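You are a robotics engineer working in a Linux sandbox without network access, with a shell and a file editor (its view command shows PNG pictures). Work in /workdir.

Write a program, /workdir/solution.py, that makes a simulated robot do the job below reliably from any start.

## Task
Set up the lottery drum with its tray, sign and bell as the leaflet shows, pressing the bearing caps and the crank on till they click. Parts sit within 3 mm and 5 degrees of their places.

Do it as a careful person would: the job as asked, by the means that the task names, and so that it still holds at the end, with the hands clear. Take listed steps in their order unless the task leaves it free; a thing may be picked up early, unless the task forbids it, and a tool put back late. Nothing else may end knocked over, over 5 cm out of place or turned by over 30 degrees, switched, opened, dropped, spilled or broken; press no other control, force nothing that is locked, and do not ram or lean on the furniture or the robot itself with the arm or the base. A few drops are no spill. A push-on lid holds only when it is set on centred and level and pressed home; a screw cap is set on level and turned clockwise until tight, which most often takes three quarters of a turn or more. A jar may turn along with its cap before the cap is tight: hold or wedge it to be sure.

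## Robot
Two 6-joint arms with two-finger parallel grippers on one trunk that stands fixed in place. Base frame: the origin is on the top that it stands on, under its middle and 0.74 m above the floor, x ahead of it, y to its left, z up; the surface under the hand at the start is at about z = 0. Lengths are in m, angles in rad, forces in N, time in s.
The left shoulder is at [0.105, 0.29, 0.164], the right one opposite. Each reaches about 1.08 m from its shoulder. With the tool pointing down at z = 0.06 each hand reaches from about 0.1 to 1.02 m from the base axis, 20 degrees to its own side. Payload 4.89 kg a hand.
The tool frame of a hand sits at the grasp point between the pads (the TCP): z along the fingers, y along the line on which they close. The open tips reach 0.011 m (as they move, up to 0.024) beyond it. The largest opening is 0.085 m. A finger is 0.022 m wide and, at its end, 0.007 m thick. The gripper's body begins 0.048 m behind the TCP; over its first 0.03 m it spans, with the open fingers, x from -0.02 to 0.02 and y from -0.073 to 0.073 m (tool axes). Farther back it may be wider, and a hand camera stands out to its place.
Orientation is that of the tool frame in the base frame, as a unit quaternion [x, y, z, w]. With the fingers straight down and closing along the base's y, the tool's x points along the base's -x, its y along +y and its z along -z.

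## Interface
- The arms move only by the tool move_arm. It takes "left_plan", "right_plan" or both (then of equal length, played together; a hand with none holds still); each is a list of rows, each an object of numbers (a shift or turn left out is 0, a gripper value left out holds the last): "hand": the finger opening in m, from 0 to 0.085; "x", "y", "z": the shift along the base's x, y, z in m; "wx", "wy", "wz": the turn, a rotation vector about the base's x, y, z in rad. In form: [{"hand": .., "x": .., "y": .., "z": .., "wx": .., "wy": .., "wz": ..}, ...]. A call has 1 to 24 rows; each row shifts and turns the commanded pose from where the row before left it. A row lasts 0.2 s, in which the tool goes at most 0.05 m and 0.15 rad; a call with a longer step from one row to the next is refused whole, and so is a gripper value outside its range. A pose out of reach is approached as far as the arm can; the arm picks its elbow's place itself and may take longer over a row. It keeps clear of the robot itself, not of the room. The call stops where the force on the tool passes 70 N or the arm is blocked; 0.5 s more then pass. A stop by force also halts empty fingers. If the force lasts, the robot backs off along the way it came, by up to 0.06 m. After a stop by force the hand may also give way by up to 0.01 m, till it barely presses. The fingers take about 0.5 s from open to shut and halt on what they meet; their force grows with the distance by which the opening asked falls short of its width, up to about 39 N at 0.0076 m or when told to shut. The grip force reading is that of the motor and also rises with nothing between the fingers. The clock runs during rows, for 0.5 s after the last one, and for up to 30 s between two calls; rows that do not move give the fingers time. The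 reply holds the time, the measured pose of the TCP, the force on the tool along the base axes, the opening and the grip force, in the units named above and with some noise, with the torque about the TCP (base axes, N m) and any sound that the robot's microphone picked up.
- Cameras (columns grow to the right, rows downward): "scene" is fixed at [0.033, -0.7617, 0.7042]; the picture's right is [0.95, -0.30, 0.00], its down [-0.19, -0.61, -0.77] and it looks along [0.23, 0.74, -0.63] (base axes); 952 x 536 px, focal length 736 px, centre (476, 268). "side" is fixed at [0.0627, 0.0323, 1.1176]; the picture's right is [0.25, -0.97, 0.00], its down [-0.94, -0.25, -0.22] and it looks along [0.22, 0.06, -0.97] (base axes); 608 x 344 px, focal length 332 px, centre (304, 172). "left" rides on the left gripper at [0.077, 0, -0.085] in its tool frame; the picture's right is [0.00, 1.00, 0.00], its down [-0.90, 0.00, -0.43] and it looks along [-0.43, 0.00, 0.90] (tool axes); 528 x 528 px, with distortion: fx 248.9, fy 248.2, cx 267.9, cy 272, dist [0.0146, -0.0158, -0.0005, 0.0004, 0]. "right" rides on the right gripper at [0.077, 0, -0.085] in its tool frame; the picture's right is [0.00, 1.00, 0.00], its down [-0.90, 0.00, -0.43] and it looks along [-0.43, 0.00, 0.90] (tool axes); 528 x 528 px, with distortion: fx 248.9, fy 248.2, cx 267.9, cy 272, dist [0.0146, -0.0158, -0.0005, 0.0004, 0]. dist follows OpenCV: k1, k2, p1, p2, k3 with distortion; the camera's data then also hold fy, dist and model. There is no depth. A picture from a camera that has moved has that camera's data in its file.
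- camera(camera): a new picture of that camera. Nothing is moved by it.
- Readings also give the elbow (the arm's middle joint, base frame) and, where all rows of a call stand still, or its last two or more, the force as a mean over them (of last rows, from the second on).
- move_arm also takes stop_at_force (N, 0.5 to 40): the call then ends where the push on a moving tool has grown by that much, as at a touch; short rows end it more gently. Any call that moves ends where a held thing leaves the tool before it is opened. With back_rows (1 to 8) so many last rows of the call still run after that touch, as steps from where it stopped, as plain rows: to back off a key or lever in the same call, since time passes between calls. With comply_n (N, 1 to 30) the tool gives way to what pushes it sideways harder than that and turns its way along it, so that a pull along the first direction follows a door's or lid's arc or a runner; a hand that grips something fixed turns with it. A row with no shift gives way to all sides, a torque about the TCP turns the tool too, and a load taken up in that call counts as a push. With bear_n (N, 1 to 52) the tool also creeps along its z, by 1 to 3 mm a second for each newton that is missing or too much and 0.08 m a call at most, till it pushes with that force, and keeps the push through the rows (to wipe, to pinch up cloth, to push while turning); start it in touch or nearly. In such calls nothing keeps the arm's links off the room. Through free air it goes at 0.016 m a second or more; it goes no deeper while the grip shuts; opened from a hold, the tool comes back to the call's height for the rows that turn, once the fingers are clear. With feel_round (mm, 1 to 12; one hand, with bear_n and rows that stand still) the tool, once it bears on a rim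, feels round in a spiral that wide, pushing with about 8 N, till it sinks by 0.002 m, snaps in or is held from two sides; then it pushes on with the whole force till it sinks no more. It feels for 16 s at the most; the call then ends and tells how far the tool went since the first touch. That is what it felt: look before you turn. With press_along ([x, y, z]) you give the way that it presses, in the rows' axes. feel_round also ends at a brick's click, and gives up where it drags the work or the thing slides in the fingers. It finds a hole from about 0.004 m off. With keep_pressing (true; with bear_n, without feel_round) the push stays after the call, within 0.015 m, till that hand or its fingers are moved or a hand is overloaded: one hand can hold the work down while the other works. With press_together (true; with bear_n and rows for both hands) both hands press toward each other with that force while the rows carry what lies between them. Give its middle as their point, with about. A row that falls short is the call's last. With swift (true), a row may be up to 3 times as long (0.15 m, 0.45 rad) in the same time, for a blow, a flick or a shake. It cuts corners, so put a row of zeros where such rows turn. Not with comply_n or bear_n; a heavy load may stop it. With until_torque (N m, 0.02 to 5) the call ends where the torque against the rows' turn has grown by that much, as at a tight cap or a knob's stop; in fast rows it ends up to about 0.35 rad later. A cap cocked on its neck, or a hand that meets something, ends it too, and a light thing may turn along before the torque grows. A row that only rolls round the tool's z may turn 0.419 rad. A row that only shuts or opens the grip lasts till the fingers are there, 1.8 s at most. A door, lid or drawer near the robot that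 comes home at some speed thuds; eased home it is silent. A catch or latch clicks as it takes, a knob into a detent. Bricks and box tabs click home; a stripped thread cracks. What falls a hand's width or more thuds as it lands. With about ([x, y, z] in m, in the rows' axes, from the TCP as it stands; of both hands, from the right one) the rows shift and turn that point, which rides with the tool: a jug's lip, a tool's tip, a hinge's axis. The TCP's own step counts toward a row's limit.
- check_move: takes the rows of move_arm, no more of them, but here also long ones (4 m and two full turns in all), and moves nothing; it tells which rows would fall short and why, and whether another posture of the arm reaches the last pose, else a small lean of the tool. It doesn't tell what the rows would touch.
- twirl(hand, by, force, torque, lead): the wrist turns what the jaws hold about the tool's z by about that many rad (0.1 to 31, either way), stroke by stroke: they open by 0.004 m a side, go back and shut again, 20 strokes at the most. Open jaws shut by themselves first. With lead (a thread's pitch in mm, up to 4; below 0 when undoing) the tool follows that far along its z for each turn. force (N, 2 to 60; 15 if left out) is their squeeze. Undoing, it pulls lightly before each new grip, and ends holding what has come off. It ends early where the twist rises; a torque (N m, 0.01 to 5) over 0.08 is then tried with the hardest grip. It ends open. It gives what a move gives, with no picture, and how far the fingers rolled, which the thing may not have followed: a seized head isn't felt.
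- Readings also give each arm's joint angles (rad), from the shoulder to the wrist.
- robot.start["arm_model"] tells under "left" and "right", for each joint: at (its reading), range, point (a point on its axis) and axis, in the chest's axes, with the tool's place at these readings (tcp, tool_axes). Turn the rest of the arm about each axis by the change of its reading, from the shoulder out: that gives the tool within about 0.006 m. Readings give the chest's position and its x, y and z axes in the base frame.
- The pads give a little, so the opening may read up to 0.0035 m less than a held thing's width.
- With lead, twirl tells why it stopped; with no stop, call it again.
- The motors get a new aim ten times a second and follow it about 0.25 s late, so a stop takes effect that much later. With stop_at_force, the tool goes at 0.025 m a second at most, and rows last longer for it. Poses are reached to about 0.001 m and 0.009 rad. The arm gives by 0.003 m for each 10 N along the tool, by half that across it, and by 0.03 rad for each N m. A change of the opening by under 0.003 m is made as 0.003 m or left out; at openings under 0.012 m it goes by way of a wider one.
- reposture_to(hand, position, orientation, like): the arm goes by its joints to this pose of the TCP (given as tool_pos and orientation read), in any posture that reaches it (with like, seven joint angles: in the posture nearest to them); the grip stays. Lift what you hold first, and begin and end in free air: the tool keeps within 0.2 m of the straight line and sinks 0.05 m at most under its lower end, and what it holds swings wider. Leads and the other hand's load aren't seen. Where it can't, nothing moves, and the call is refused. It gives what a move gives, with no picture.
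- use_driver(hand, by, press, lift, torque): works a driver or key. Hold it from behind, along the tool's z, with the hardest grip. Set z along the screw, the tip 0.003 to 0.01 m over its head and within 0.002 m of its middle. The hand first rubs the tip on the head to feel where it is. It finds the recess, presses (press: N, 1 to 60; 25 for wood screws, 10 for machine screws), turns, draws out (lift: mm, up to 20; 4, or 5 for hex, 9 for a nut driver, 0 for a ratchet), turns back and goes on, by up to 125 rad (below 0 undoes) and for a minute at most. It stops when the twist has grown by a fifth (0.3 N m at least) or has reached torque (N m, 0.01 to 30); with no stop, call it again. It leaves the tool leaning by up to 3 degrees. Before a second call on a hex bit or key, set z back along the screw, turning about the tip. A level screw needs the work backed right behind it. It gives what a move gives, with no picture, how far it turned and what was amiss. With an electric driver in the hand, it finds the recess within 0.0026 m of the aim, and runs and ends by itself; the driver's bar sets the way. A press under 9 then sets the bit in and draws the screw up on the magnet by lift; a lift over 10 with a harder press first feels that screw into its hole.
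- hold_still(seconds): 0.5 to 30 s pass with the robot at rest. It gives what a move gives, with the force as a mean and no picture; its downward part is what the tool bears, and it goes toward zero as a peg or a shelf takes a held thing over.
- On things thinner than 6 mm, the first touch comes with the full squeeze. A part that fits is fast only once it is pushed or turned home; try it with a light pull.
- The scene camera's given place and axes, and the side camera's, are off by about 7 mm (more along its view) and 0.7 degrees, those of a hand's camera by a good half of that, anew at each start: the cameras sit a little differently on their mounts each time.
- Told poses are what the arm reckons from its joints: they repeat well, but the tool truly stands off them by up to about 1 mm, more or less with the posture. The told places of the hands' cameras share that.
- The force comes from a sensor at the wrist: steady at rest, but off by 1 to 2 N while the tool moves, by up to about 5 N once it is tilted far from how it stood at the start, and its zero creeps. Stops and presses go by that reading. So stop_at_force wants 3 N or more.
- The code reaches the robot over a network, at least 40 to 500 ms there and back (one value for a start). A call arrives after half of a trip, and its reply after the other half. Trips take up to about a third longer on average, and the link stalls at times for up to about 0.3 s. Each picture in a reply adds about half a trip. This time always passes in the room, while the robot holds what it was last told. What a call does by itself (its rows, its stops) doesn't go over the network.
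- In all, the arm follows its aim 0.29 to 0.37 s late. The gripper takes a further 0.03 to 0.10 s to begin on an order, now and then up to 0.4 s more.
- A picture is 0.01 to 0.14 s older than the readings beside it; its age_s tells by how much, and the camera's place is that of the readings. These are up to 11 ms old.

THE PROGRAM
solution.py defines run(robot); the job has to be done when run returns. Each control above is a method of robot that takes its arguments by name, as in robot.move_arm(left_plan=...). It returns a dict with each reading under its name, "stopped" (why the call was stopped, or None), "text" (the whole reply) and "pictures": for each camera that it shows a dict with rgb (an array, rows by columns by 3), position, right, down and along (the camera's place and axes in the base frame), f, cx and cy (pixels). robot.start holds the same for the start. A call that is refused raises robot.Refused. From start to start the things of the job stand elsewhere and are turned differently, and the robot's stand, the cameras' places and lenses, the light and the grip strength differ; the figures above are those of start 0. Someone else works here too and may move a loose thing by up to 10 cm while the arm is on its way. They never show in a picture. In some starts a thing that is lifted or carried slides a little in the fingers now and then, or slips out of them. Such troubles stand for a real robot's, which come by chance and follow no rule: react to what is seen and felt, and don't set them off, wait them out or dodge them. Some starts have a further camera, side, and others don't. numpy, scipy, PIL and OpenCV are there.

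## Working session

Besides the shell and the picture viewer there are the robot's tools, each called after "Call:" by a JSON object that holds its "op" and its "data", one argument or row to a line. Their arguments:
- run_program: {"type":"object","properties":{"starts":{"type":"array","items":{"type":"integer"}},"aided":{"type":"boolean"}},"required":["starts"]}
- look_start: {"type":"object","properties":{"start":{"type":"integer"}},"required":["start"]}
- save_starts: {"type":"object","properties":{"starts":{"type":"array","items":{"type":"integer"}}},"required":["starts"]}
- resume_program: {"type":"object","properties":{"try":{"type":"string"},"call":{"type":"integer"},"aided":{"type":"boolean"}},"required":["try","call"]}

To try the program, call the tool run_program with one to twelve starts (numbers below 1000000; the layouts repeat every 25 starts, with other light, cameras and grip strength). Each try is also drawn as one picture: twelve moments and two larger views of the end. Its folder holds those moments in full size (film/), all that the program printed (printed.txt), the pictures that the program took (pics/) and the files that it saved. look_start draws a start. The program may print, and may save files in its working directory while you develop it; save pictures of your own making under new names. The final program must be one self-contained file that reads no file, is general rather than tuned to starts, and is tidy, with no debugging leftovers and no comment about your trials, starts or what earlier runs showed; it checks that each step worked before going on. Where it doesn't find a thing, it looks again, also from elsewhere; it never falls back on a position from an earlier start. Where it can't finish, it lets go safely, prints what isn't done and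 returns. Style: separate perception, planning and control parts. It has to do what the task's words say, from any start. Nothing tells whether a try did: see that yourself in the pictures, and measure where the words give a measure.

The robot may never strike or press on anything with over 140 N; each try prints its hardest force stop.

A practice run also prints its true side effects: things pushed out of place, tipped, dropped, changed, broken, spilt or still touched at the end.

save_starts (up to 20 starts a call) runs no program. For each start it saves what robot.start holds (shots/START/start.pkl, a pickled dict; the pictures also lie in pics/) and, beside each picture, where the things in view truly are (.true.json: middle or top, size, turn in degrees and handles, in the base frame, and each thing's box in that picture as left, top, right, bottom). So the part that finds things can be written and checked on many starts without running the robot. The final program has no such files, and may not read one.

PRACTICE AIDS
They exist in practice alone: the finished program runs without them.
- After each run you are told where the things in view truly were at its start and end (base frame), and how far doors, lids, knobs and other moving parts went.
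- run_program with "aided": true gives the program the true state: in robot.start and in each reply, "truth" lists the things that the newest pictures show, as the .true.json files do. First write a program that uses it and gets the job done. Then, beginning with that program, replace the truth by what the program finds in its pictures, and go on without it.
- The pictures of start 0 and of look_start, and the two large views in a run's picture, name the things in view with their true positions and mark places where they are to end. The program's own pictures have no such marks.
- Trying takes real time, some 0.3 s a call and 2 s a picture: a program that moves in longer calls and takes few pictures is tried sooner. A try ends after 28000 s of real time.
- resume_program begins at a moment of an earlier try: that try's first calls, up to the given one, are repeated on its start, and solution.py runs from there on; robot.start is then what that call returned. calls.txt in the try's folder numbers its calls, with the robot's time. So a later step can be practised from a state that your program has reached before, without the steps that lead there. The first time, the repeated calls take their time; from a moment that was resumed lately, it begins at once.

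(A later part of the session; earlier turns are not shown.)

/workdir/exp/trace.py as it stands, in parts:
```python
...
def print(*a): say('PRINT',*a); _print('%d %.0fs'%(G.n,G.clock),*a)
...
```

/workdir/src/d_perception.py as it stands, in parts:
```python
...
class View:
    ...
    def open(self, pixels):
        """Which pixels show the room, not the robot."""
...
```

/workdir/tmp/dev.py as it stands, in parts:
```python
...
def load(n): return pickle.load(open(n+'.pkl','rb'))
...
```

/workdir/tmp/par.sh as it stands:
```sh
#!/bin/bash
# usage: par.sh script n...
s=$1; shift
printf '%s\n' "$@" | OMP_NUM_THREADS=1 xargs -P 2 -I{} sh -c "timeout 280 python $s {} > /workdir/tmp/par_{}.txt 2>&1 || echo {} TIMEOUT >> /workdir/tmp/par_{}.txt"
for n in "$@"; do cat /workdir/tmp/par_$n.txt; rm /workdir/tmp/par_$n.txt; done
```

```bash
cd /workdir && cat exp/trace.py; cat build.py
```

```text
import pickle,time,traceback,os
np.set_printoptions(precision=2,suppress=True,linewidth=200)
NAMES={'lottery drum base':'base','drum post':'post','prize sign':'sign','post rack':'rack','ball tray':'tray','bearing cap':'cap','hand bell':'bell','lottery drum':'drum','drum crank':'crank','lottery drum leaflet':'leaflet'}
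KNOWN={'text','pictures','truth','clock','chest position','chest axes'}|{h+'_'+k for h in HANDS for k in('tool_pos','orientation','wrist_force','moment','width','gripper_force','joint angles','elbow')}
def six(D): return np.r_[D[:3,3]*1000,Rotation.from_matrix(D[:3,:3]).as_rotvec()/DEG].round(1)
def brief(r):
    return ' | '.join((a+': '+str(b))[:260] for a,b in r.items() if a not in KNOWN and b and 'joints allow' not in a and 'mean force' not in a and not a.startswith('stopped in')).replace("the force on the tool changed by as much as was asked; the commanded pose now lies on the row's line, as far along as the tool got",'force')
class G: limit=3600; cpu=900; wall=4500; w0=time.time(); n=0; clock=0; last=[]; job=None; depth=0; pics=0; t0=time.process_time()
_print=print
def say(*a):
    with open('trace.txt','a') as f: _print('%4d %4.0fs'%(G.n,G.clock)+' '*G.depth,*a,file=f)
def print(*a): say('PRINT',*a); _print('%d %.0fs'%(G.n,G.clock),*a)
class Spy:
    def __init__(s,robot): s.r=robot; s.start=robot.start; s.Refused=robot.Refused
    def __getattr__(s,k):
        f=getattr(s.r,k)
        def g(**kw):
            if G.clock>G.limit or time.process_time()-G.t0>G.cpu or time.time()-G.w0>G.wall: raise RuntimeError('time limit')
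            G.n+=1; r=f(**kw); G.clock=r.get('clock',G.clock)
            if k=='camera':
                G.pics+=1; G.last=[t for t in r.get('truth') or [] if isinstance(t,dict) and 'centre' in t]
            if k=='move_arm' and (r['stopped'] and not(kw.get('stop_at_force')==6 and 'as much as was asked' in r['stopped'] and len(kw.get('left_plan') or kw['right_plan'])>13) or r.get('heard') or 'bear_n' in kw):
                say('  >',{a:b for a,b in kw.items() if 'plan' not in a and a!='press_along'},brief(r),*[np.array(r[h+'_wrist_force']) for h in HANDS if h+'_plan' in kw])
            return r
        return g
def truth(*kinds):
    sc=G.job.scene; B=inverse(sc.poses['base'])
    for t in G.last:
        if NAMES.get(t['name']) in kinds: say('  truth',NAMES[t['name']],(place(B,t['centre'])*1000).round(1),'yaw',round(wrap(t['yaw']*DEG-heading(sc.poses['base']))/DEG,1),'tilt',t['tilt'],t['foot_top_z'])
def arg(a):
    if isinstance(a,str): return a
    if isinstance(a,Carry): return '%s w%.0f/%.0f slant %.0f cost %.2f'%(a.hand,a.grasp.width*1e3,a.opening*1e3,slant(a.target@a.grasp.tool)/DEG,a.cost)
    if isinstance(a,np.ndarray): return str((a[:3,3] if a.ndim==2 else a).round(3))+(' %.0fdeg'%(heading(a)/DEG) if a.ndim==2 else '')
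    if isinstance(a,(float,np.floating)): return '%.3f'%a
    return ''
def wrap_method(cls,name,before=True,after=None):
    f=getattr(cls,name)
    def g(s,*a,**k):
        if before: say(name,*filter(None,map(arg,a)))
        G.depth+=1
        try: r=f(s,*a,**k)
        except Trouble as e:
            say('! %s: %s'%(name,e)); raise
        finally: G.depth-=1
        if after: after(s,r,*a)
        return r
    setattr(cls,name,g)
def wrap_func(name,after):
    f=globals()[name]
    def g(*a,**k):
        t=time.process_time(); r=f(*a,**k); after(r,time.process_time()-t,*a); return r
    globals()[name]=g
_measure=Lookout.measure
def measure(s,name,views):
    old=s.scene.poses[name]; shape=kind_of(name).shape
    try: _measure(s,name,views)
    finally:
        say('  measured',name,six(inverse(old)@s.scene.poses[name]),np.round(likeness(shape,s.scene.poses[name],views,s.around(name)),2))
        if name=='base': truth('base')
Lookout.measure=measure
wrap_method(Lookout,'find'); wrap_method(Lookout,'_closer',True,lambda s,r,*a: say('  closer %.2f'%r[0],arg(r[1])))
LOG={}
_view=Pilot.view
def view(s,hand,picture=None):
    v=_view(s,hand,picture); v.n=G.n
    LOG[G.n,hand]=dict(hand=hand,read={k:x for k,x in s.arms.reading.items() if k not in('pictures','truth','arm_model')},mount=s.mounts[hand].copy(),poses=dict(s.scene.poses),holders=dict(s.scene.holders),loads={h:l and (l.name,l.pose,l.gripped,tuple(l.grasp),l.target) for h,l in s.loads.items()},truth=G.last)
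    return v
Pilot.view=view
wrap_method(Lookout,'_search',False,lambda s,r,name,views,*a_: say('  search',name,len(views),*['%.2f%s'%(a,arg(b)) for a,b in r[:4]]))
wrap_method(Lookout,'look_at',False,lambda s,r,p,*a: say('  looked at',p.round(2),'from',r.eye.round(2)))
wrap_method(Lookout,'_calibrate',False,lambda s,r,h: say('  mount',h,six(s.pilot.mounts[h])))
_shows=Lookout.shows
def shows(s,name,views):
    r=_shows(s,name,views)
    if r<0.55 or s.scene.holders[name]: say('  shows',name,round(r,2),round(likeness(kind_of(name).shape,s.scene.poses[name],views,s.around(name))[1],2))
    if s.scene.holders[name]: truth(name.split()[0])
    return r
Lookout.shows=shows
wrap_method(Lookout,'drum_roll',False,lambda s,r,*a:(say('  drum roll',round(r/DEG,1)),truth('drum','crank')))
for m in 'pick set_down seat press_cap press_crank turn_drum drag'.split(): wrap_method(Fitter,m)
wrap_method(Pilot,'go_over',False); wrap_method(Pilot,'shun'); wrap_method(Pilot,'go_to_best',False)
_track=Fitter._track
def track(s,hand,views):
    t=time.process_time(); r=_track(s,hand,views); new=s.pilot.loads[hand]; T=s.arms.pose(hand)
    if new:
        c=place(T@new.pose,new.shape.centre)
        tr=[(((np.array(t['centre'])-c)*1000).round(1),t['tilt']) for t in G.last if NAMES.get(t['name'])==new.name.split()[0] and np.linalg.norm(c-t['centre'])<0.04]
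        say('  slid',six(new.pose@inverse(new.gripped))[:3],'w %.1f'%(s.arms.opening(hand)*1e3),'truth-model',*tr,'%.1fs'%(time.process_time()-t))
    return r
Fitter._track=track
wrap_func('between_pads',lambda r,t,*a: say('  between fingers %.2f'%r))
def inseat(s,hand):
    l=s.pilot.loads[hand]; return (place(inverse(s.scene.poses['base'])@s.arms.pose(hand)@l.pose,(0,0,0))-STEPS[l.name].seat[:3,3])*1000
def _pecked(s,r,hand,rel,out):
    l=s.pilot.loads[hand]; say('  peck',((rel-STEPS[l.name].seat)[:2,3]*1000).round(1),'-> %.1f'%(r*1000),inseat(s,hand).round(1)[:2],'F',(s.arms.force(hand)@s.scene.poses['base'][:3,:3]).round(1))
wrap_method(Fitter,'_peck',False,_pecked)
wrap_method(Fitter,'_slide_in',False)
wrap_method(Fitter,'_push_on',False,lambda s,r,*a: say('  home',r))
def _crept(s,r,hand,step,zero,stand):
    B=G.job.scene.poses['base'][:3,:3]
    say('  crept %.1f'%(step@B[:,0]*1000),inseat(G.job.fitter,hand).round(1),'F',((s.force(hand)-zero)@B).round(1),'helper',((s.pose(OTHER[hand])-stand)[:3,3]@B*1000).round(1),'w %.1f'%(s.opening(hand)*1e3))
wrap_method(Arms,'creep',False,_crept)
wrap_func('plan_carry',lambda r,t,*a: t>3 and say('  plan_carry',r and arg(r),'%.1fs'%t))
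wrap_func('plan_relay',lambda r,t,*a: say('  plan_relay',r and arg(r),'%.1fs'%t))
wrap_func('plan_drag',lambda r,t,*a: say('  plan_drag',r and (r.hand,r.way),'%.1fs'%t))
wrap_func('hatch_contrasts',lambda r,t,*a: say('  hatch',r))
wrap_method(Lookout,'_right_way_up',False,lambda s,r,name,pose,views: say('  way up %.2f -> %.2f'%(pose[2,2],r[2,2])))
wrap_func('plan_stroke',lambda r,t,*a: say('  stroke',r and (r.hand,round(r.angle/DEG)),'%.1fs'%t))
wrap_func('search_roll',lambda r,t,*a: say('  roll score %.2f %.1fs'%(r[0],t)))
def save(tag):
    j=G.job; sc=j.scene
    say('== checkpoint',tag,'cpu %.0f'%(time.process_time()-G.t0),'pics',G.pics)
    pickle.dump(dict(n=G.n,scene=vars(sc),mounts=j.pilot.mounts,aim=j.arms.aim,clicked=j.clicked,loads={h:l and (l.name,l.pose,l.gripped,tuple(l.grasp),l.target) for h,l in j.pilot.loads.items()}),open('%04d.pkl'%G.n,'wb'))
_persist=Job.persist
def persist(s,title,action):
    save('before '+title); return _persist(s,title,action)
Job.persist=persist
_init=Job.__init__
RESUME=None
def init(s,robot):
    _init(s,robot); G.job=s
    if RESUME:
        D=pickle.load(open(RESUME,'rb')); G.n=D['n']; vars(s.scene).update(D['scene']); s.pilot.mounts,s.arms.aim,s.clicked=D['mounts'],D['aim'],D['clicked']
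        s.pilot.loads={h:l and Load(kind_of(l[0]).shape,l[1],l[2],l[0],Grasp(*l[3]),l[4]) for h,l in D['loads'].items()}; s.pilot.least_pans.clear()
        s.lookout.survey=lambda:None
Job.__init__=init
_run=run
def run(robot):
    try: _run(Spy(robot))
    except RuntimeError as e: print(e)
    except Exception: print(traceback.format_exc())
    pickle.dump(LOG,open('views.pkl','wb'))
    print('END %d calls %.0fs cpu %.0f'%(G.n,G.clock,time.process_time()-G.t0),'pics',G.pics)
import sys,glob
files=sys.argv[1:] or sorted(glob.glob('/workdir/src/*.py'))
open('/workdir/solution.py','w').write('\n'.join(open(f).read() for f in files))
```

```bash
cd /workdir && time tmp/par.sh tmp/t70.py 3:sign 1:sign && time tmp/par.sh tmp/t52.py 0 1 2 3 4 5 6 7 8 9 10 11 2>&1 | cut -c1-260
```

```text
3 sign   tilt 150 [0.44 0.22 0.06] OK   10s r/6/30-30°/2.4 l/6/45-45°/2.3 
1 sign   tilt  90 [ 0.3  -0.24  0.  ] OK   5s l/50/45-45°/5.3 r/6/0-0°/0.1 
== 0
0 OK sim 568 cpu 16 post 1:l/12/0-0°/0.4 post 2:l/12/0-0°/0.1 tray:r/50/0-0°/1.1 drum:r/54/0-0°/0.1 cap 1:l/37/15-15°/1.6 cap 2:l/37/15-15°/1.5 roll -90 crank:r/22/0-0°/0.6 roll -0 sign:l/6/0-0°/0.1 bell:r/16/0-0°/0.1 roll -0
== 1
1 OK sim 561 cpu 47 post 1:r/12/0-0°/0.7 post 2:r/12/0-0°/0.4 tray:r/70/0-0°/1.5 drum:r/54/0-0°/0.3 cap 1:r/37/15-15°/1.7 cap 2:r/37/15-15°/1.9 roll -70 crank:r/22/0-20°/1.2 np np roll 0 sign:r/6/0-0°/0.5 bell:r/16/0-0°/0.0 roll 0
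== 2
2 OK sim 586 cpu 21 post 1:l/12/0-0°/0.4 post 2:l/12/0-0°/0.1 tray:r/50/0-0°/1.2 drum:r/54/0-0°/0.2 cap 1:r/19/0-0°/1.6 cap 1:r/37/15-15°/1.5 cap 2:l/37/15-15°/1.5 roll -90 crank:r/22/0-0°/0.6 roll -0 sign:l/6/0-0°/0.1 bell:r/16/0-0°/0.3 roll -0
== 3
3 OK sim 578 cpu 30 post 1:r/12/0-0°/0.7 post 2:r/12/0-0°/0.4 tray:r/70/0-0°/2.0 drum:r/54/0-0°/0.2 cap 1:r/37/15-15°/1.8 cap 2:r/37/15-15°/1.7 roll -90 crank:l/22/0-0°/0.9 roll 0 sign:r/6/0-0°/0.4 bell:l/16/15-15°/1.2 np roll 0
== 4
4 OK sim 613 cpu 47 post 1:r/12/0-0°/0.7 post 2:l/12/0-0°/0.1 tray:l/70/15-15°/2.4 drum:r/54/0-0°/0.1 cap 1:r/37/15-15°/1.7 cap 2:l/37/15-15°/1.6 roll -110 crank:l/22/0-20°/1.0 roll -0 sign:r/6/0-0°/0.5 bell:l/16/0-0°/0.6 roll -0
== 5
5 OK sim 573 cpu 16 post 1:l/12/0-0°/0.3 post 2:l/12/0-0°/0.0 tray:l/50/0-0°/1.0 drum:r/54/0-0°/0.3 cap 1:l/37/15-15°/1.4 cap 2:r/37/15-15°/1.9 roll -90 crank:r/22/0-0°/0.7 roll -0 sign:l/6/0-0°/0.1 bell:l/16/0-0°/0.2 roll -0
== 6
6 OK sim 559 cpu 20 post 1:l/12/0-0°/0.5 post 2:l/12/0-0°/0.2 tray:l/50/0-0°/1.2 drum:r/54/0-0°/0.1 cap 1:r/37/15-15°/1.9 cap 2:l/37/15-15°/1.5 roll -90 crank:l/22/0-0°/0.7 roll -0 sign:l/6/0-0°/0.2 bell:l/16/0-0°/0.8 roll -0
== 7
7 OK sim 549 cpu 18 post 1:l/12/0-0°/0.4 post 2:l/12/0-0°/0.1 tray:r/50/0-0°/1.3 drum:r/54/0-0°/0.2 cap 1:l/37/30-30°/2.2 cap 2:l/37/15-15°/1.4 roll -90 crank:r/22/0-0°/0.6 roll -0 sign:l/6/0-0°/0.2 bell:r/16/15-15°/0.8 roll -0
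== 8
8 OK sim 549 cpu 19 post 1:l/12/0-0°/0.5 post 2:l/12/0-0°/0.1 tray:r/50/0-0°/1.6 drum:r/54/0-0°/0.2 cap 1:l/37/15-15°/1.4 cap 2:l/37/15-15°/1.7 roll -90 crank:r/22/0-0°/0.6 roll -0 sign:l/6/0-0°/0.2 bell:r/16/0-0°/0.2 roll -0
== 9
9 OK sim 583 cpu 42 post 1:l/12/0-0°/0.5 post 2:l/12/0-0°/0.2 tray:r/50/0-0°/1.3 drum:r/54/0-0°/0.2 cap 1:l/37/15-15°/1.5 cap 2:l/37/15-15°/1.6 roll -90 np np np np crank:l/22/0-0°/1.0 roll 0 sign:l/6/0-0°/0.3 bell:l/16/15-15°/2.0 roll 0
== 10
10 OK sim 583 cpu 30 post 1:l/12/0-0°/0.5 post 2:l/12/0-0°/0.1 tray:r/50/0-0°/1.2 drum:r/54/0-0°/0.1 cap 1:r/37/15-15°/1.7 cap 2:r/37/15-15°/1.8 roll -90 np crank:l/22/0-0°/0.8 roll -0 sign:r/6/0-0°/0.5 bell:l/16/0-0°/0.4 roll -0
== 11
11 OK sim 548 cpu 17 post 1:l/12/0-0°/0.5 post 2:l/12/0-0°/0.1 tray:l/50/0-0°/1.1 drum:r/54/0-0°/0.2 cap 1:l/37/15-15°/1.5 cap 2:l/37/15-15°/1.5 roll -90 crank:l/22/0-0°/0.7 roll -0 sign:l/6/0-0°/0.2 bell:l/16/0-0°/0.6 roll -0
real	0m10.581s
user	0m15.853s
sys	0m0.095s

real	2m53.452s
user	5m25.688s
sys	0m0.991s
```

```bash
cd /workdir && for s in 100 102 103 104 105 106 107 108 109 111; do echo "== $s"; grep -a -A2 "drum roll" runs/022_start$s/trace.txt | tail -3 | cut -c1-160; done
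```

```text
== 100
 620 1115s    drum roll 1.6
 620 1115s    truth drum [  8.2  33.7 117. ] yaw 89.8 tilt 90 [0.046, 0.188]
 620 1115s    truth crank [78.7 32.5 94. ] yaw -91.2 tilt 90 [0.06, 0.128]
== 102
 609 1091s    drum roll -1.4
 609 1091s    truth drum [ 10.2  35.5 117. ] yaw -90.3 tilt 90 [0.038, 0.196]
 609 1091s    truth crank [81.2 35.3 94. ] yaw 92.7 tilt 90 [0.06, 0.128]
== 103
 533 1062s    drum roll -0.9
 533 1062s    truth drum [  8.3  36.3 117. ] yaw -98.0 tilt 90 [0.046, 0.188]
 533 1062s    truth crank [79.5 36.2 94. ] yaw 92.0 tilt 90 [0.059, 0.129]
== 104
 614 1062s    drum roll 1.1
 614 1062s    truth drum [ 10.7  35.1 117. ] yaw 90.7 tilt 90 [0.046, 0.188]
 614 1062s    truth crank [81.  32.8 94. ] yaw -90.3 tilt 90 [0.059, 0.129]
== 105
 715 1187s    drum roll 1.8
 715 1187s    truth drum [  9.3  33.4 117. ] yaw 90.4 tilt 90 [0.046, 0.188]
 715 1187s    truth crank [80.8 33.3 94. ] yaw -92.6 tilt 90 [0.06, 0.128]
== 106
 565 1018s    drum roll -0.5
 565 1018s    truth drum [  7.8  35.  117. ] yaw -93.9 tilt 90 [0.047, 0.187]
 565 1018s    truth crank [79.3 39.4 94. ] yaw 90.1 tilt 90 [0.059, 0.13]
== 107
 531  918s    drum roll 0.6
 531  918s    truth drum [  9.6  34.1 117. ] yaw 90.0 tilt 90 [0.039, 0.195]
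 531  918s    truth crank [81.2 33.2 94. ] yaw -91.0 tilt 90 [0.06, 0.128]
== 108
 499  892s    drum roll -2.1
 499  892s    truth drum [ 10.   35.9 117. ] yaw -90.0 tilt 90 [0.045, 0.189]
 499  892s    truth crank [81.7 38.3 94. ] yaw 90.0 tilt 90 [0.059, 0.129]
== 109
 874 1814s    drum roll -2.5
 874 1814s    truth drum [  8.8  36.8 117. ] yaw -90.0 tilt 90 [0.045, 0.189]
 874 1814s    truth crank [79.7 37.6 94. ] yaw 90.0 tilt 90 [0.059, 0.129]
== 111
 476  778s    drum roll 0.1
 476  778s    truth drum [  9.3  33.4 117. ] yaw 90.4 tilt 90 [0.038, 0.196]
 476  778s    truth crank [80.3 33.7 94. ] yaw -93.6 tilt 90 [0.06, 0.128]
```

```bash
cd /workdir && time tmp/par.sh tmp/t52.py 100 101 102 103 104 105 106 107 108 109 110 111 112 113 114 115 116 117 118 119 2>&1 | grep -v "^==" | cut -c1-60
```

```text
100 OK sim 562 cpu 20 post 1:r/12/0-0°/0.8 post 2:r/12/0-0°/
101 OK sim 527 cpu 19 post 1:l/12/0-0°/0.4 post 2:l/12/0-0°/
102 OK sim 568 cpu 23 post 1:l/12/0-0°/0.4 post 2:l/12/0-0°/
103 OK sim 577 cpu 26 post 1:l/12/0-0°/0.4 post 2:l/12/0-0°/
104 OK sim 598 cpu 27 post 1:l/12/0-0°/0.5 post 2:l/12/0-0°/
105 OK sim 542 cpu 22 post 1:l/12/0-0°/0.5 post 2:l/12/0-0°/
106 OK sim 555 cpu 31 post 1:r/12/0-0°/0.6 post 2:r/12/0-0°/
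107 OK sim 632 cpu 78 post 1:l/12/0-0°/0.4 post 2:l/12/0-0°/
108 OK sim 616 cpu 28 post 1:l/12/0-0°/0.5 post 2:r/12/0-0°/
109 OK sim 548 cpu 40 post 1:l/12/0-0°/0.9 post 2:r/12/0-0°/
110 OK sim 558 cpu 30 post 1:l/12/0-0°/0.4 post 2:l/12/0-0°/
111 OK sim 625 cpu 40 post 1:l/12/0-0°/0.4 post 2:l/12/0-0°/
112 OK sim 610 cpu 25 post 1:l/12/0-0°/0.4 post 2:l/12/0-0°/
113 OK sim 565 cpu 76 post 1:l/12/0-0°/0.4 post 2:l/12/0-0°/
114 OK sim 577 cpu 21 post 1:l/12/0-0°/0.5 post 2:r/12/0-0°/
115 OK sim 583 cpu 53 post 1:l/12/0-0°/0.4 post 2:l/12/0-0°/
116 OK sim 533 cpu 17 post 1:l/12/0-0°/0.4 post 2:l/12/0-0°/
117 OK sim 530 cpu 17 post 1:l/12/0-0°/0.5 post 2:l/12/0-0°/
118 OK sim 565 cpu 22 post 1:l/12/0-0°/0.4 post 2:l/12/0-0°/
119 OK sim 561 cpu 27 post 1:l/12/0-0°/0.4 post 2:l/12/0-0°/
real	5m34.173s
user	10m42.781s
sys	0m2.171s
```

```bash
cd /workdir && python - <<'E'
import pickle
for s in (107,111,102,103,100):
    L=pickle.load(open(f'runs/022_start{s}/views.pkl','rb'))
    ks=sorted(L)[-6:]
    print('==',s)
    for k in ks[-3:]:
        for t in L[k]['truth']:
            if t['name'] in('lottery drum','drum crank'): print(k,{a:b for a,b in t.items() if a not in('box','boxes')})
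E
ls runs/022_start107 | head -30
```

```text
== 107
(525, 'right') {'name': 'lottery drum', 'centre': [0.317, 0.023, 0.117], 'size': [0.139, 0.139, 0.114], 'yaw': 8.0, 'tilt': 90, 'foot_top_z': [0.039, 0.195]}
(525, 'right') {'name': 'drum crank', 'centre': [0.326, -0.048, 0.094], 'size': [0.068, 0.022, 0.056], 'yaw': -173.0, 'tilt': 90, 'foot_top_z': [0.06, 0.128]}
(528, 'right') {'name': 'lottery drum', 'centre': [0.317, 0.023, 0.117], 'size': [0.139, 0.139, 0.114], 'yaw': 8.0, 'tilt': 90, 'foot_top_z': [0.039, 0.195]}
(528, 'right') {'name': 'drum crank', 'centre': [0.326, -0.048, 0.094], 'size': [0.068, 0.022, 0.056], 'yaw': -173.0, 'tilt': 90, 'foot_top_z': [0.06, 0.128]}
(531, 'right') {'name': 'lottery drum', 'centre': [0.317, 0.023, 0.117], 'size': [0.139, 0.139, 0.114], 'yaw': 8.0, 'tilt': 90, 'foot_top_z': [0.039, 0.195]}
(531, 'right') {'name': 'drum crank', 'centre': [0.326, -0.048, 0.094], 'size': [0.068, 0.022, 0.056], 'yaw': -173.0, 'tilt': 90, 'foot_top_z': [0.06, 0.128]}
== 111
(468, 'left') {'name': 'lottery drum', 'centre': [0.321, -0.015, 0.117], 'size': [0.139, 0.139, 0.114], 'yaw': -89.0, 'tilt': 90, 'foot_top_z': [0.038, 0.196]}
(468, 'left') {'name': 'drum crank', 'centre': [0.25, -0.016, 0.094], 'size': [0.068, 0.022, 0.056], 'yaw': 87.0, 'tilt': 90, 'foot_top_z': [0.06, 0.128]}
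(471, 'left') {'name': 'lottery drum', 'centre': [0.321, -0.015, 0.117], 'size': [0.139, 0.139, 0.114], 'yaw': -89.0, 'tilt': 90, 'foot_top_z': [0.038, 0.196]}
(471, 'left') {'name': 'drum crank', 'centre': [0.25, -0.016, 0.094], 'size': [0.068, 0.022, 0.056], 'yaw': 87.0, 'tilt': 90, 'foot_top_z': [0.06, 0.128]}
(476, 'left') {'name': 'lottery drum', 'centre': [0.321, -0.015, 0.117], 'size': [0.139, 0.139, 0.114], 'yaw': -89.0, 'tilt': 90, 'foot_top_z': [0.038, 0.196]}
(476, 'left') {'name': 'drum crank', 'centre': [0.25, -0.016, 0.094], 'size': [0.068, 0.022, 0.056], 'yaw': 87.0, 'tilt': 90, 'foot_top_z': [0.06, 0.128]}
== 102
(601, 'right') {'name': 'lottery drum', 'centre': [0.341, 0.063, 0.117], 'size': [0.139, 0.139, 0.114], 'yaw': 179.0, 'tilt': 90, 'foot_top_z': [0.038, 0.196]}
(601, 'right') {'name': 'drum crank', 'centre': [0.34, -0.008, 0.094], 'size': [0.068, 0.022, 0.056], 'yaw': 2.0, 'tilt': 90, 'foot_top_z': [0.06, 0.128]}
(606, 'right') {'name': 'lottery drum', 'centre': [0.341, 0.063, 0.117], 'size': [0.139, 0.139, 0.114], 'yaw': 179.0, 'tilt': 90, 'foot_top_z': [0.038, 0.196]}
(606, 'right') {'name': 'drum crank', 'centre': [0.34, -0.008, 0.094], 'size': [0.068, 0.022, 0.056], 'yaw': 2.0, 'tilt': 90, 'foot_top_z': [0.06, 0.128]}
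(609, 'right') {'name': 'lottery drum', 'centre': [0.341, 0.063, 0.117], 'size': [0.139, 0.139, 0.114], 'yaw': 179.0, 'tilt': 90, 'foot_top_z': [0.038, 0.196]}
(609, 'right') {'name': 'drum crank', 'centre': [0.34, -0.008, 0.094], 'size': [0.068, 0.022, 0.056], 'yaw': 2.0, 'tilt': 90, 'foot_top_z': [0.06, 0.128]}
== 103
(519, 'left') {'name': 'lottery drum', 'centre': [0.23, -0.08, 0.117], 'size': [0.139, 0.139, 0.114], 'yaw': 85.0, 'tilt': 90, 'foot_top_z': [0.039, 0.195]}
(519, 'left') {'name': 'drum crank', 'centre': [0.159, -0.073, 0.094], 'size': [0.068, 0.022, 0.056], 'yaw': 84.0, 'tilt': 90, 'foot_top_z': [0.059, 0.129]}
(530, 'left') {'name': 'lottery drum', 'centre': [0.23, -0.081, 0.117], 'size': [0.139, 0.139, 0.114], 'yaw': 78.0, 'tilt': 90, 'foot_top_z': [0.046, 0.188]}
(530, 'left') {'name': 'drum crank', 'centre': [0.159, -0.076, 0.094], 'size': [0.068, 0.022, 0.056], 'yaw': -92.0, 'tilt': 90, 'foot_top_z': [0.059, 0.129]}
(533, 'left') {'name': 'lottery drum', 'centre': [0.23, -0.081, 0.117], 'size': [0.139, 0.139, 0.114], 'yaw': 78.0, 'tilt': 90, 'foot_top_z': [0.046, 0.188]}
(533, 'left') {'name': 'drum crank', 'centre': [0.159, -0.076, 0.094], 'size': [0.068, 0.022, 0.056], 'yaw': -92.0, 'tilt': 90, 'foot_top_z': [0.059, 0.129]}
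== 100
(614, 'right') {'name': 'lottery drum', 'centre': [0.444, 0.008, 0.117], 'size': [0.139, 0.139, 0.114], 'yaw': 8.0, 'tilt': 90, 'foot_top_z': [0.046, 0.188]}
(614, 'right') {'name': 'drum crank', 'centre': [0.453, -0.062, 0.094], 'size': [0.068, 0.022, 0.056], 'yaw': -173.0, 'tilt': 90, 'foot_top_z': [0.06, 0.128]}
(617, 'right') {'name': 'lottery drum', 'centre': [0.444, 0.008, 0.117], 'size': [0.139, 0.139, 0.114], 'yaw': 8.0, 'tilt': 90, 'foot_top_z': [0.046, 0.188]}
(617, 'right') {'name': 'drum crank', 'centre': [0.453, -0.062, 0.094], 'size': [0.068, 0.022, 0.056], 'yaw': -173.0, 'tilt': 90, 'foot_top_z': [0.06, 0.128]}
(620, 'right') {'name': 'lottery drum', 'centre': [0.444, 0.008, 0.117], 'size': [0.139, 0.139, 0.114], 'yaw': 8.0, 'tilt': 90, 'foot_top_z': [0.046, 0.188]}
(620, 'right') {'name': 'drum crank', 'centre': [0.453, -0.062, 0.094], 'size': [0.068, 0.022, 0.056], 'yaw': -173.0, 'tilt': 90, 'foot_top_z': [0.06, 0.128]}
0038.pkl
0065.pkl
0093.pkl
0132.pkl
0160.pkl
0232.pkl
0283.pkl
0435.pkl
0482.pkl
0514.pkl
calls.txt
film
film.png
pics
printed.txt
solution.py
trace.txt
views.pkl
```

```bash
cd /workdir && grep -a -n -A2 "drum roll" runs/022_start103/trace.txt | cut -c1-140; echo; grep -a -A2 "drum roll\|stroke" runs/022_start107/trace.txt | cut -c1-140;  echo; grep -a -A2 "drum roll\|stroke" runs/022_start111/trace.txt | cut -c1-140; cat tmp/rdev.py
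```

```text
111: 254  527s    drum roll -8.8
112- 254  527s    truth drum [ 10.4  35.1 117. ] yaw -89.5 tilt 90 [0.038, 0.196]
113- 254  527s    truth crank [ 35.8 195.6  11. ] yaw 6.5 tilt 90 [0.0, 0.022]
--
120: 275  564s    drum roll -94.4
121- 275  564s    truth drum [  8.2  35.2 117. ] yaw -89.5 tilt 90 [0.043, 0.192]
122- 275  564s    truth crank [ 35.6 195.8  11. ] yaw 6.5 tilt 90 [0.0, 0.022]
--
160: 352  703s    drum roll -94.5
161- 352  703s    truth drum [  6.3  34.2 117. ] yaw -91.0 tilt 90 [0.039, 0.195]
162- 352  703s    truth crank [ 78.1  11.2 118. ] yaw -91.0 tilt 90 [0.105, 0.132]
--
169: 373  744s    drum roll -42.7
170- 373  744s    truth drum [ 11.2  34.3 117. ] yaw -89.5 tilt 90 [0.019, 0.215]
171- 373  744s    truth crank [82.5 19.9 99. ] yaw -89.5 tilt 90 [0.066, 0.132]
--
178: 395  786s    drum roll -0.8
179- 395  786s    truth drum [  8.5  36.  117. ] yaw -92.0 tilt 90 [0.047, 0.187]
180- 395  786s    truth crank [79.6 37.  94. ] yaw 90.0 tilt 90 [0.059, 0.129]
--
228: 481  977s    drum roll -3.8
229- 481  977s    truth drum [  8.1  36.3 117. ] yaw -90.0 tilt 90 [0.043, 0.191]
230- 481  977s    truth crank [79.4 35.3 94. ] yaw 92.0 tilt 90 [0.06, 0.128]
--
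237: 497 1003s    drum roll -8.5
238- 497 1003s    truth drum [  8.3  35.1 117. ] yaw -91.0 tilt 90 [0.038, 0.196]
239- 497 1003s    truth crank [79.6 33.1 94. ] yaw -91.0 tilt 90 [0.059, 0.129]
--
246: 515 1033s    drum roll -7.8
247- 515 1033s    truth drum [  8.4  35.1 117. ] yaw -91.0 tilt 90 [0.039, 0.195]
248- 515 1033s    truth crank [79.7 33.1 94. ] yaw -92.0 tilt 90 [0.059, 0.129]
--
255: 533 1062s    drum roll -0.9
256- 533 1062s    truth drum [  8.3  36.3 117. ] yaw -98.0 tilt 90 [0.046, 0.188]
257- 533 1062s    truth crank [79.5 36.2 94. ] yaw 92.0 tilt 90 [0.059, 0.129]

 289  534s    drum roll -8.9
 289  534s    truth drum [  8.7  35.6 117. ] yaw -89.9 tilt 90 [0.038, 0.196]
 289  534s    truth crank [170.1 -66.6  11. ] yaw -88.9 tilt 90 [0.0, 0.022]
 289  534s    stroke ('left', -81) 0.1s
 306  565s     looked at [0.32 0.02 0.12] from [0.33 0.02 0.35]
 309  567s     looked at [0.32 0.02 0.12] from [0.48 0.02 0.32]
--
 309  567s    drum roll -92.8
 309  567s    truth drum [  9.5  35.8 117. ] yaw -89.9 tilt 90 [0.045, 0.189]
 309  567s    truth crank [170.  -66.1  11. ] yaw -88.9 tilt 90 [0.0, 0.022]
--
 381  670s    drum roll -60.7
 381  670s    truth drum [  7.3  34.7 117. ] yaw -90.1 tilt 90 [0.023, 0.211]
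 381  670s    truth crank [ 78.9  12.5 110. ] yaw -90.1 tilt 90 [0.088, 0.131]
 381  670s    stroke ('left', 61) 0.0s
 399  704s     looked at [0.32 0.03 0.12] from [0.4  0.02 0.35]
 402  709s     looked at [0.32 0.03 0.12] from [0.28 0.1  0.35]
--
 402  709s    drum roll 3.1
 402  709s    truth drum [  8.6  36.  117. ] yaw 91.1 tilt 90 [0.044, 0.19]
 402  709s    truth crank [79.9 33.2 94. ] yaw -89.9 tilt 90 [0.059, 0.129]
 402  709s    stroke ('left', -3) 0.0s
 419  736s     looked at [0.32 0.02 0.12] from [0.4  0.02 0.35]
 423  742s     looked at [0.32 0.02 0.12] from [0.28 0.09 0.35]
--
 423  742s    drum roll 0.3
 423  742s    truth drum [  9.4  35.8 117. ] yaw 93.1 tilt 90 [0.047, 0.187]
 423  742s    truth crank [80.6 32.  94. ] yaw -89.9 tilt 90 [0.059, 0.13]
--
 531  918s    drum roll 0.6
 531  918s    truth drum [  9.6  34.1 117. ] yaw 90.0 tilt 90 [0.039, 0.195]
 531  918s    truth crank [81.2 33.2 94. ] yaw -91.0 tilt 90 [0.06, 0.128]

 258  439s    drum roll 8.7
 258  439s    truth drum [  9.3  34.3 117. ] yaw 90.4 tilt 90 [0.038, 0.196]
 258  439s    truth crank [164.6 162.8  11. ] yaw 13.4 tilt 90 [0.0, 0.022]
 258  439s    stroke ('left', -99) 0.0s
 277  474s     looked at [ 0.32 -0.02  0.12] from [ 0.32 -0.09  0.36]
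 281  477s     looked at [ 0.32 -0.02  0.12] from [0.32 0.07 0.38]
--
 281  477s    drum roll -89.7
 281  477s    truth drum [  9.2  35.5 117. ] yaw -89.6 tilt 90 [0.047, 0.187]
 281  477s    truth crank [164.4 163.   11. ] yaw 13.4 tilt 90 [0.0, 0.022]
--
 356  588s    drum roll -32.1
 356  588s    truth drum [  7.  33. 117.] yaw -90.6 tilt 90 [0.026, 0.208]
 356  588s    truth crank [78.9 20.3 98. ] yaw -90.6 tilt 90 [0.063, 0.132]
 356  588s    stroke ('left', 32) 0.0s
 375  621s     looked at [ 0.32 -0.02  0.12] from [ 0.32 -0.09  0.36]
 378  622s     looked at [ 0.32 -0.02  0.12] from [0.32 0.07 0.38]
--
 378  622s    drum roll -0.1
 378  622s    truth drum [  9.1  33.5 117. ] yaw 90.5 tilt 90 [0.038, 0.196]
 378  622s    truth crank [80.1 33.9 94. ] yaw -91.5 tilt 90 [0.06, 0.128]
--
 476  778s    drum roll 0.1
 476  778s    truth drum [  9.3  33.4 117. ] yaw 90.4 tilt 90 [0.038, 0.196]
 476  778s    truth crank [80.3 33.7 94. ] yaw -93.6 tilt 90 [0.06, 0.128]
exec(open('/workdir/tmp/pdev.py').read())
for f in 'e_planning f_control g_lookout h_fitter i_job'.split(): exec(compile(open(f'/workdir/src/{f}.py').read(),f,'exec'))
import os
def rundir(r,s=None): return glob.glob('/workdir/runs/%03d_start%s'%(r,'*' if s is None else s))[0]
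class Run:
    def __init__(s,r,st=None):
        s.d=rundir(r,st); s.L=pickle.load(open(s.d+'/views.pkl','rb')); s.files={}
        for h in HANDS:
            fs=sorted(glob.glob(s.d+'/pics/*_%s.json'%h),key=lambda f:int(os.path.basename(f).split('_')[0])); ks=[k for k in s.L if k[1]==h]
            if len(fs)!=len(ks): fs=fs[-len(ks):]
            s.files.update(zip(ks,fs))
    def key(s,n): return next(k for k in s.L if k[0]==n)
    def view(s,n,mount=None):
        k=s.key(n) if not isinstance(n,tuple) else n; l=s.L[k]; f=s.files[k]; j=json.load(open(f)); j['rgb']=cv2.imread(f[:-5]+'.png')[...,::-1].copy()
        v=mkview(dict(read=l['read'],hand=k[1],pic=j,tag=k),{k[1]:l['mount'] if mount is None else mount}); v.l=l
        v.scene=Scene(); v.scene.poses=dict(l['poses']); v.scene.holders=dict(l['holders'])
        return v
def six(D): return np.r_[D[:3,3]*1000,Rotation.from_matrix(D[:3,:3]).as_rotvec()/DEG].round(1)
```

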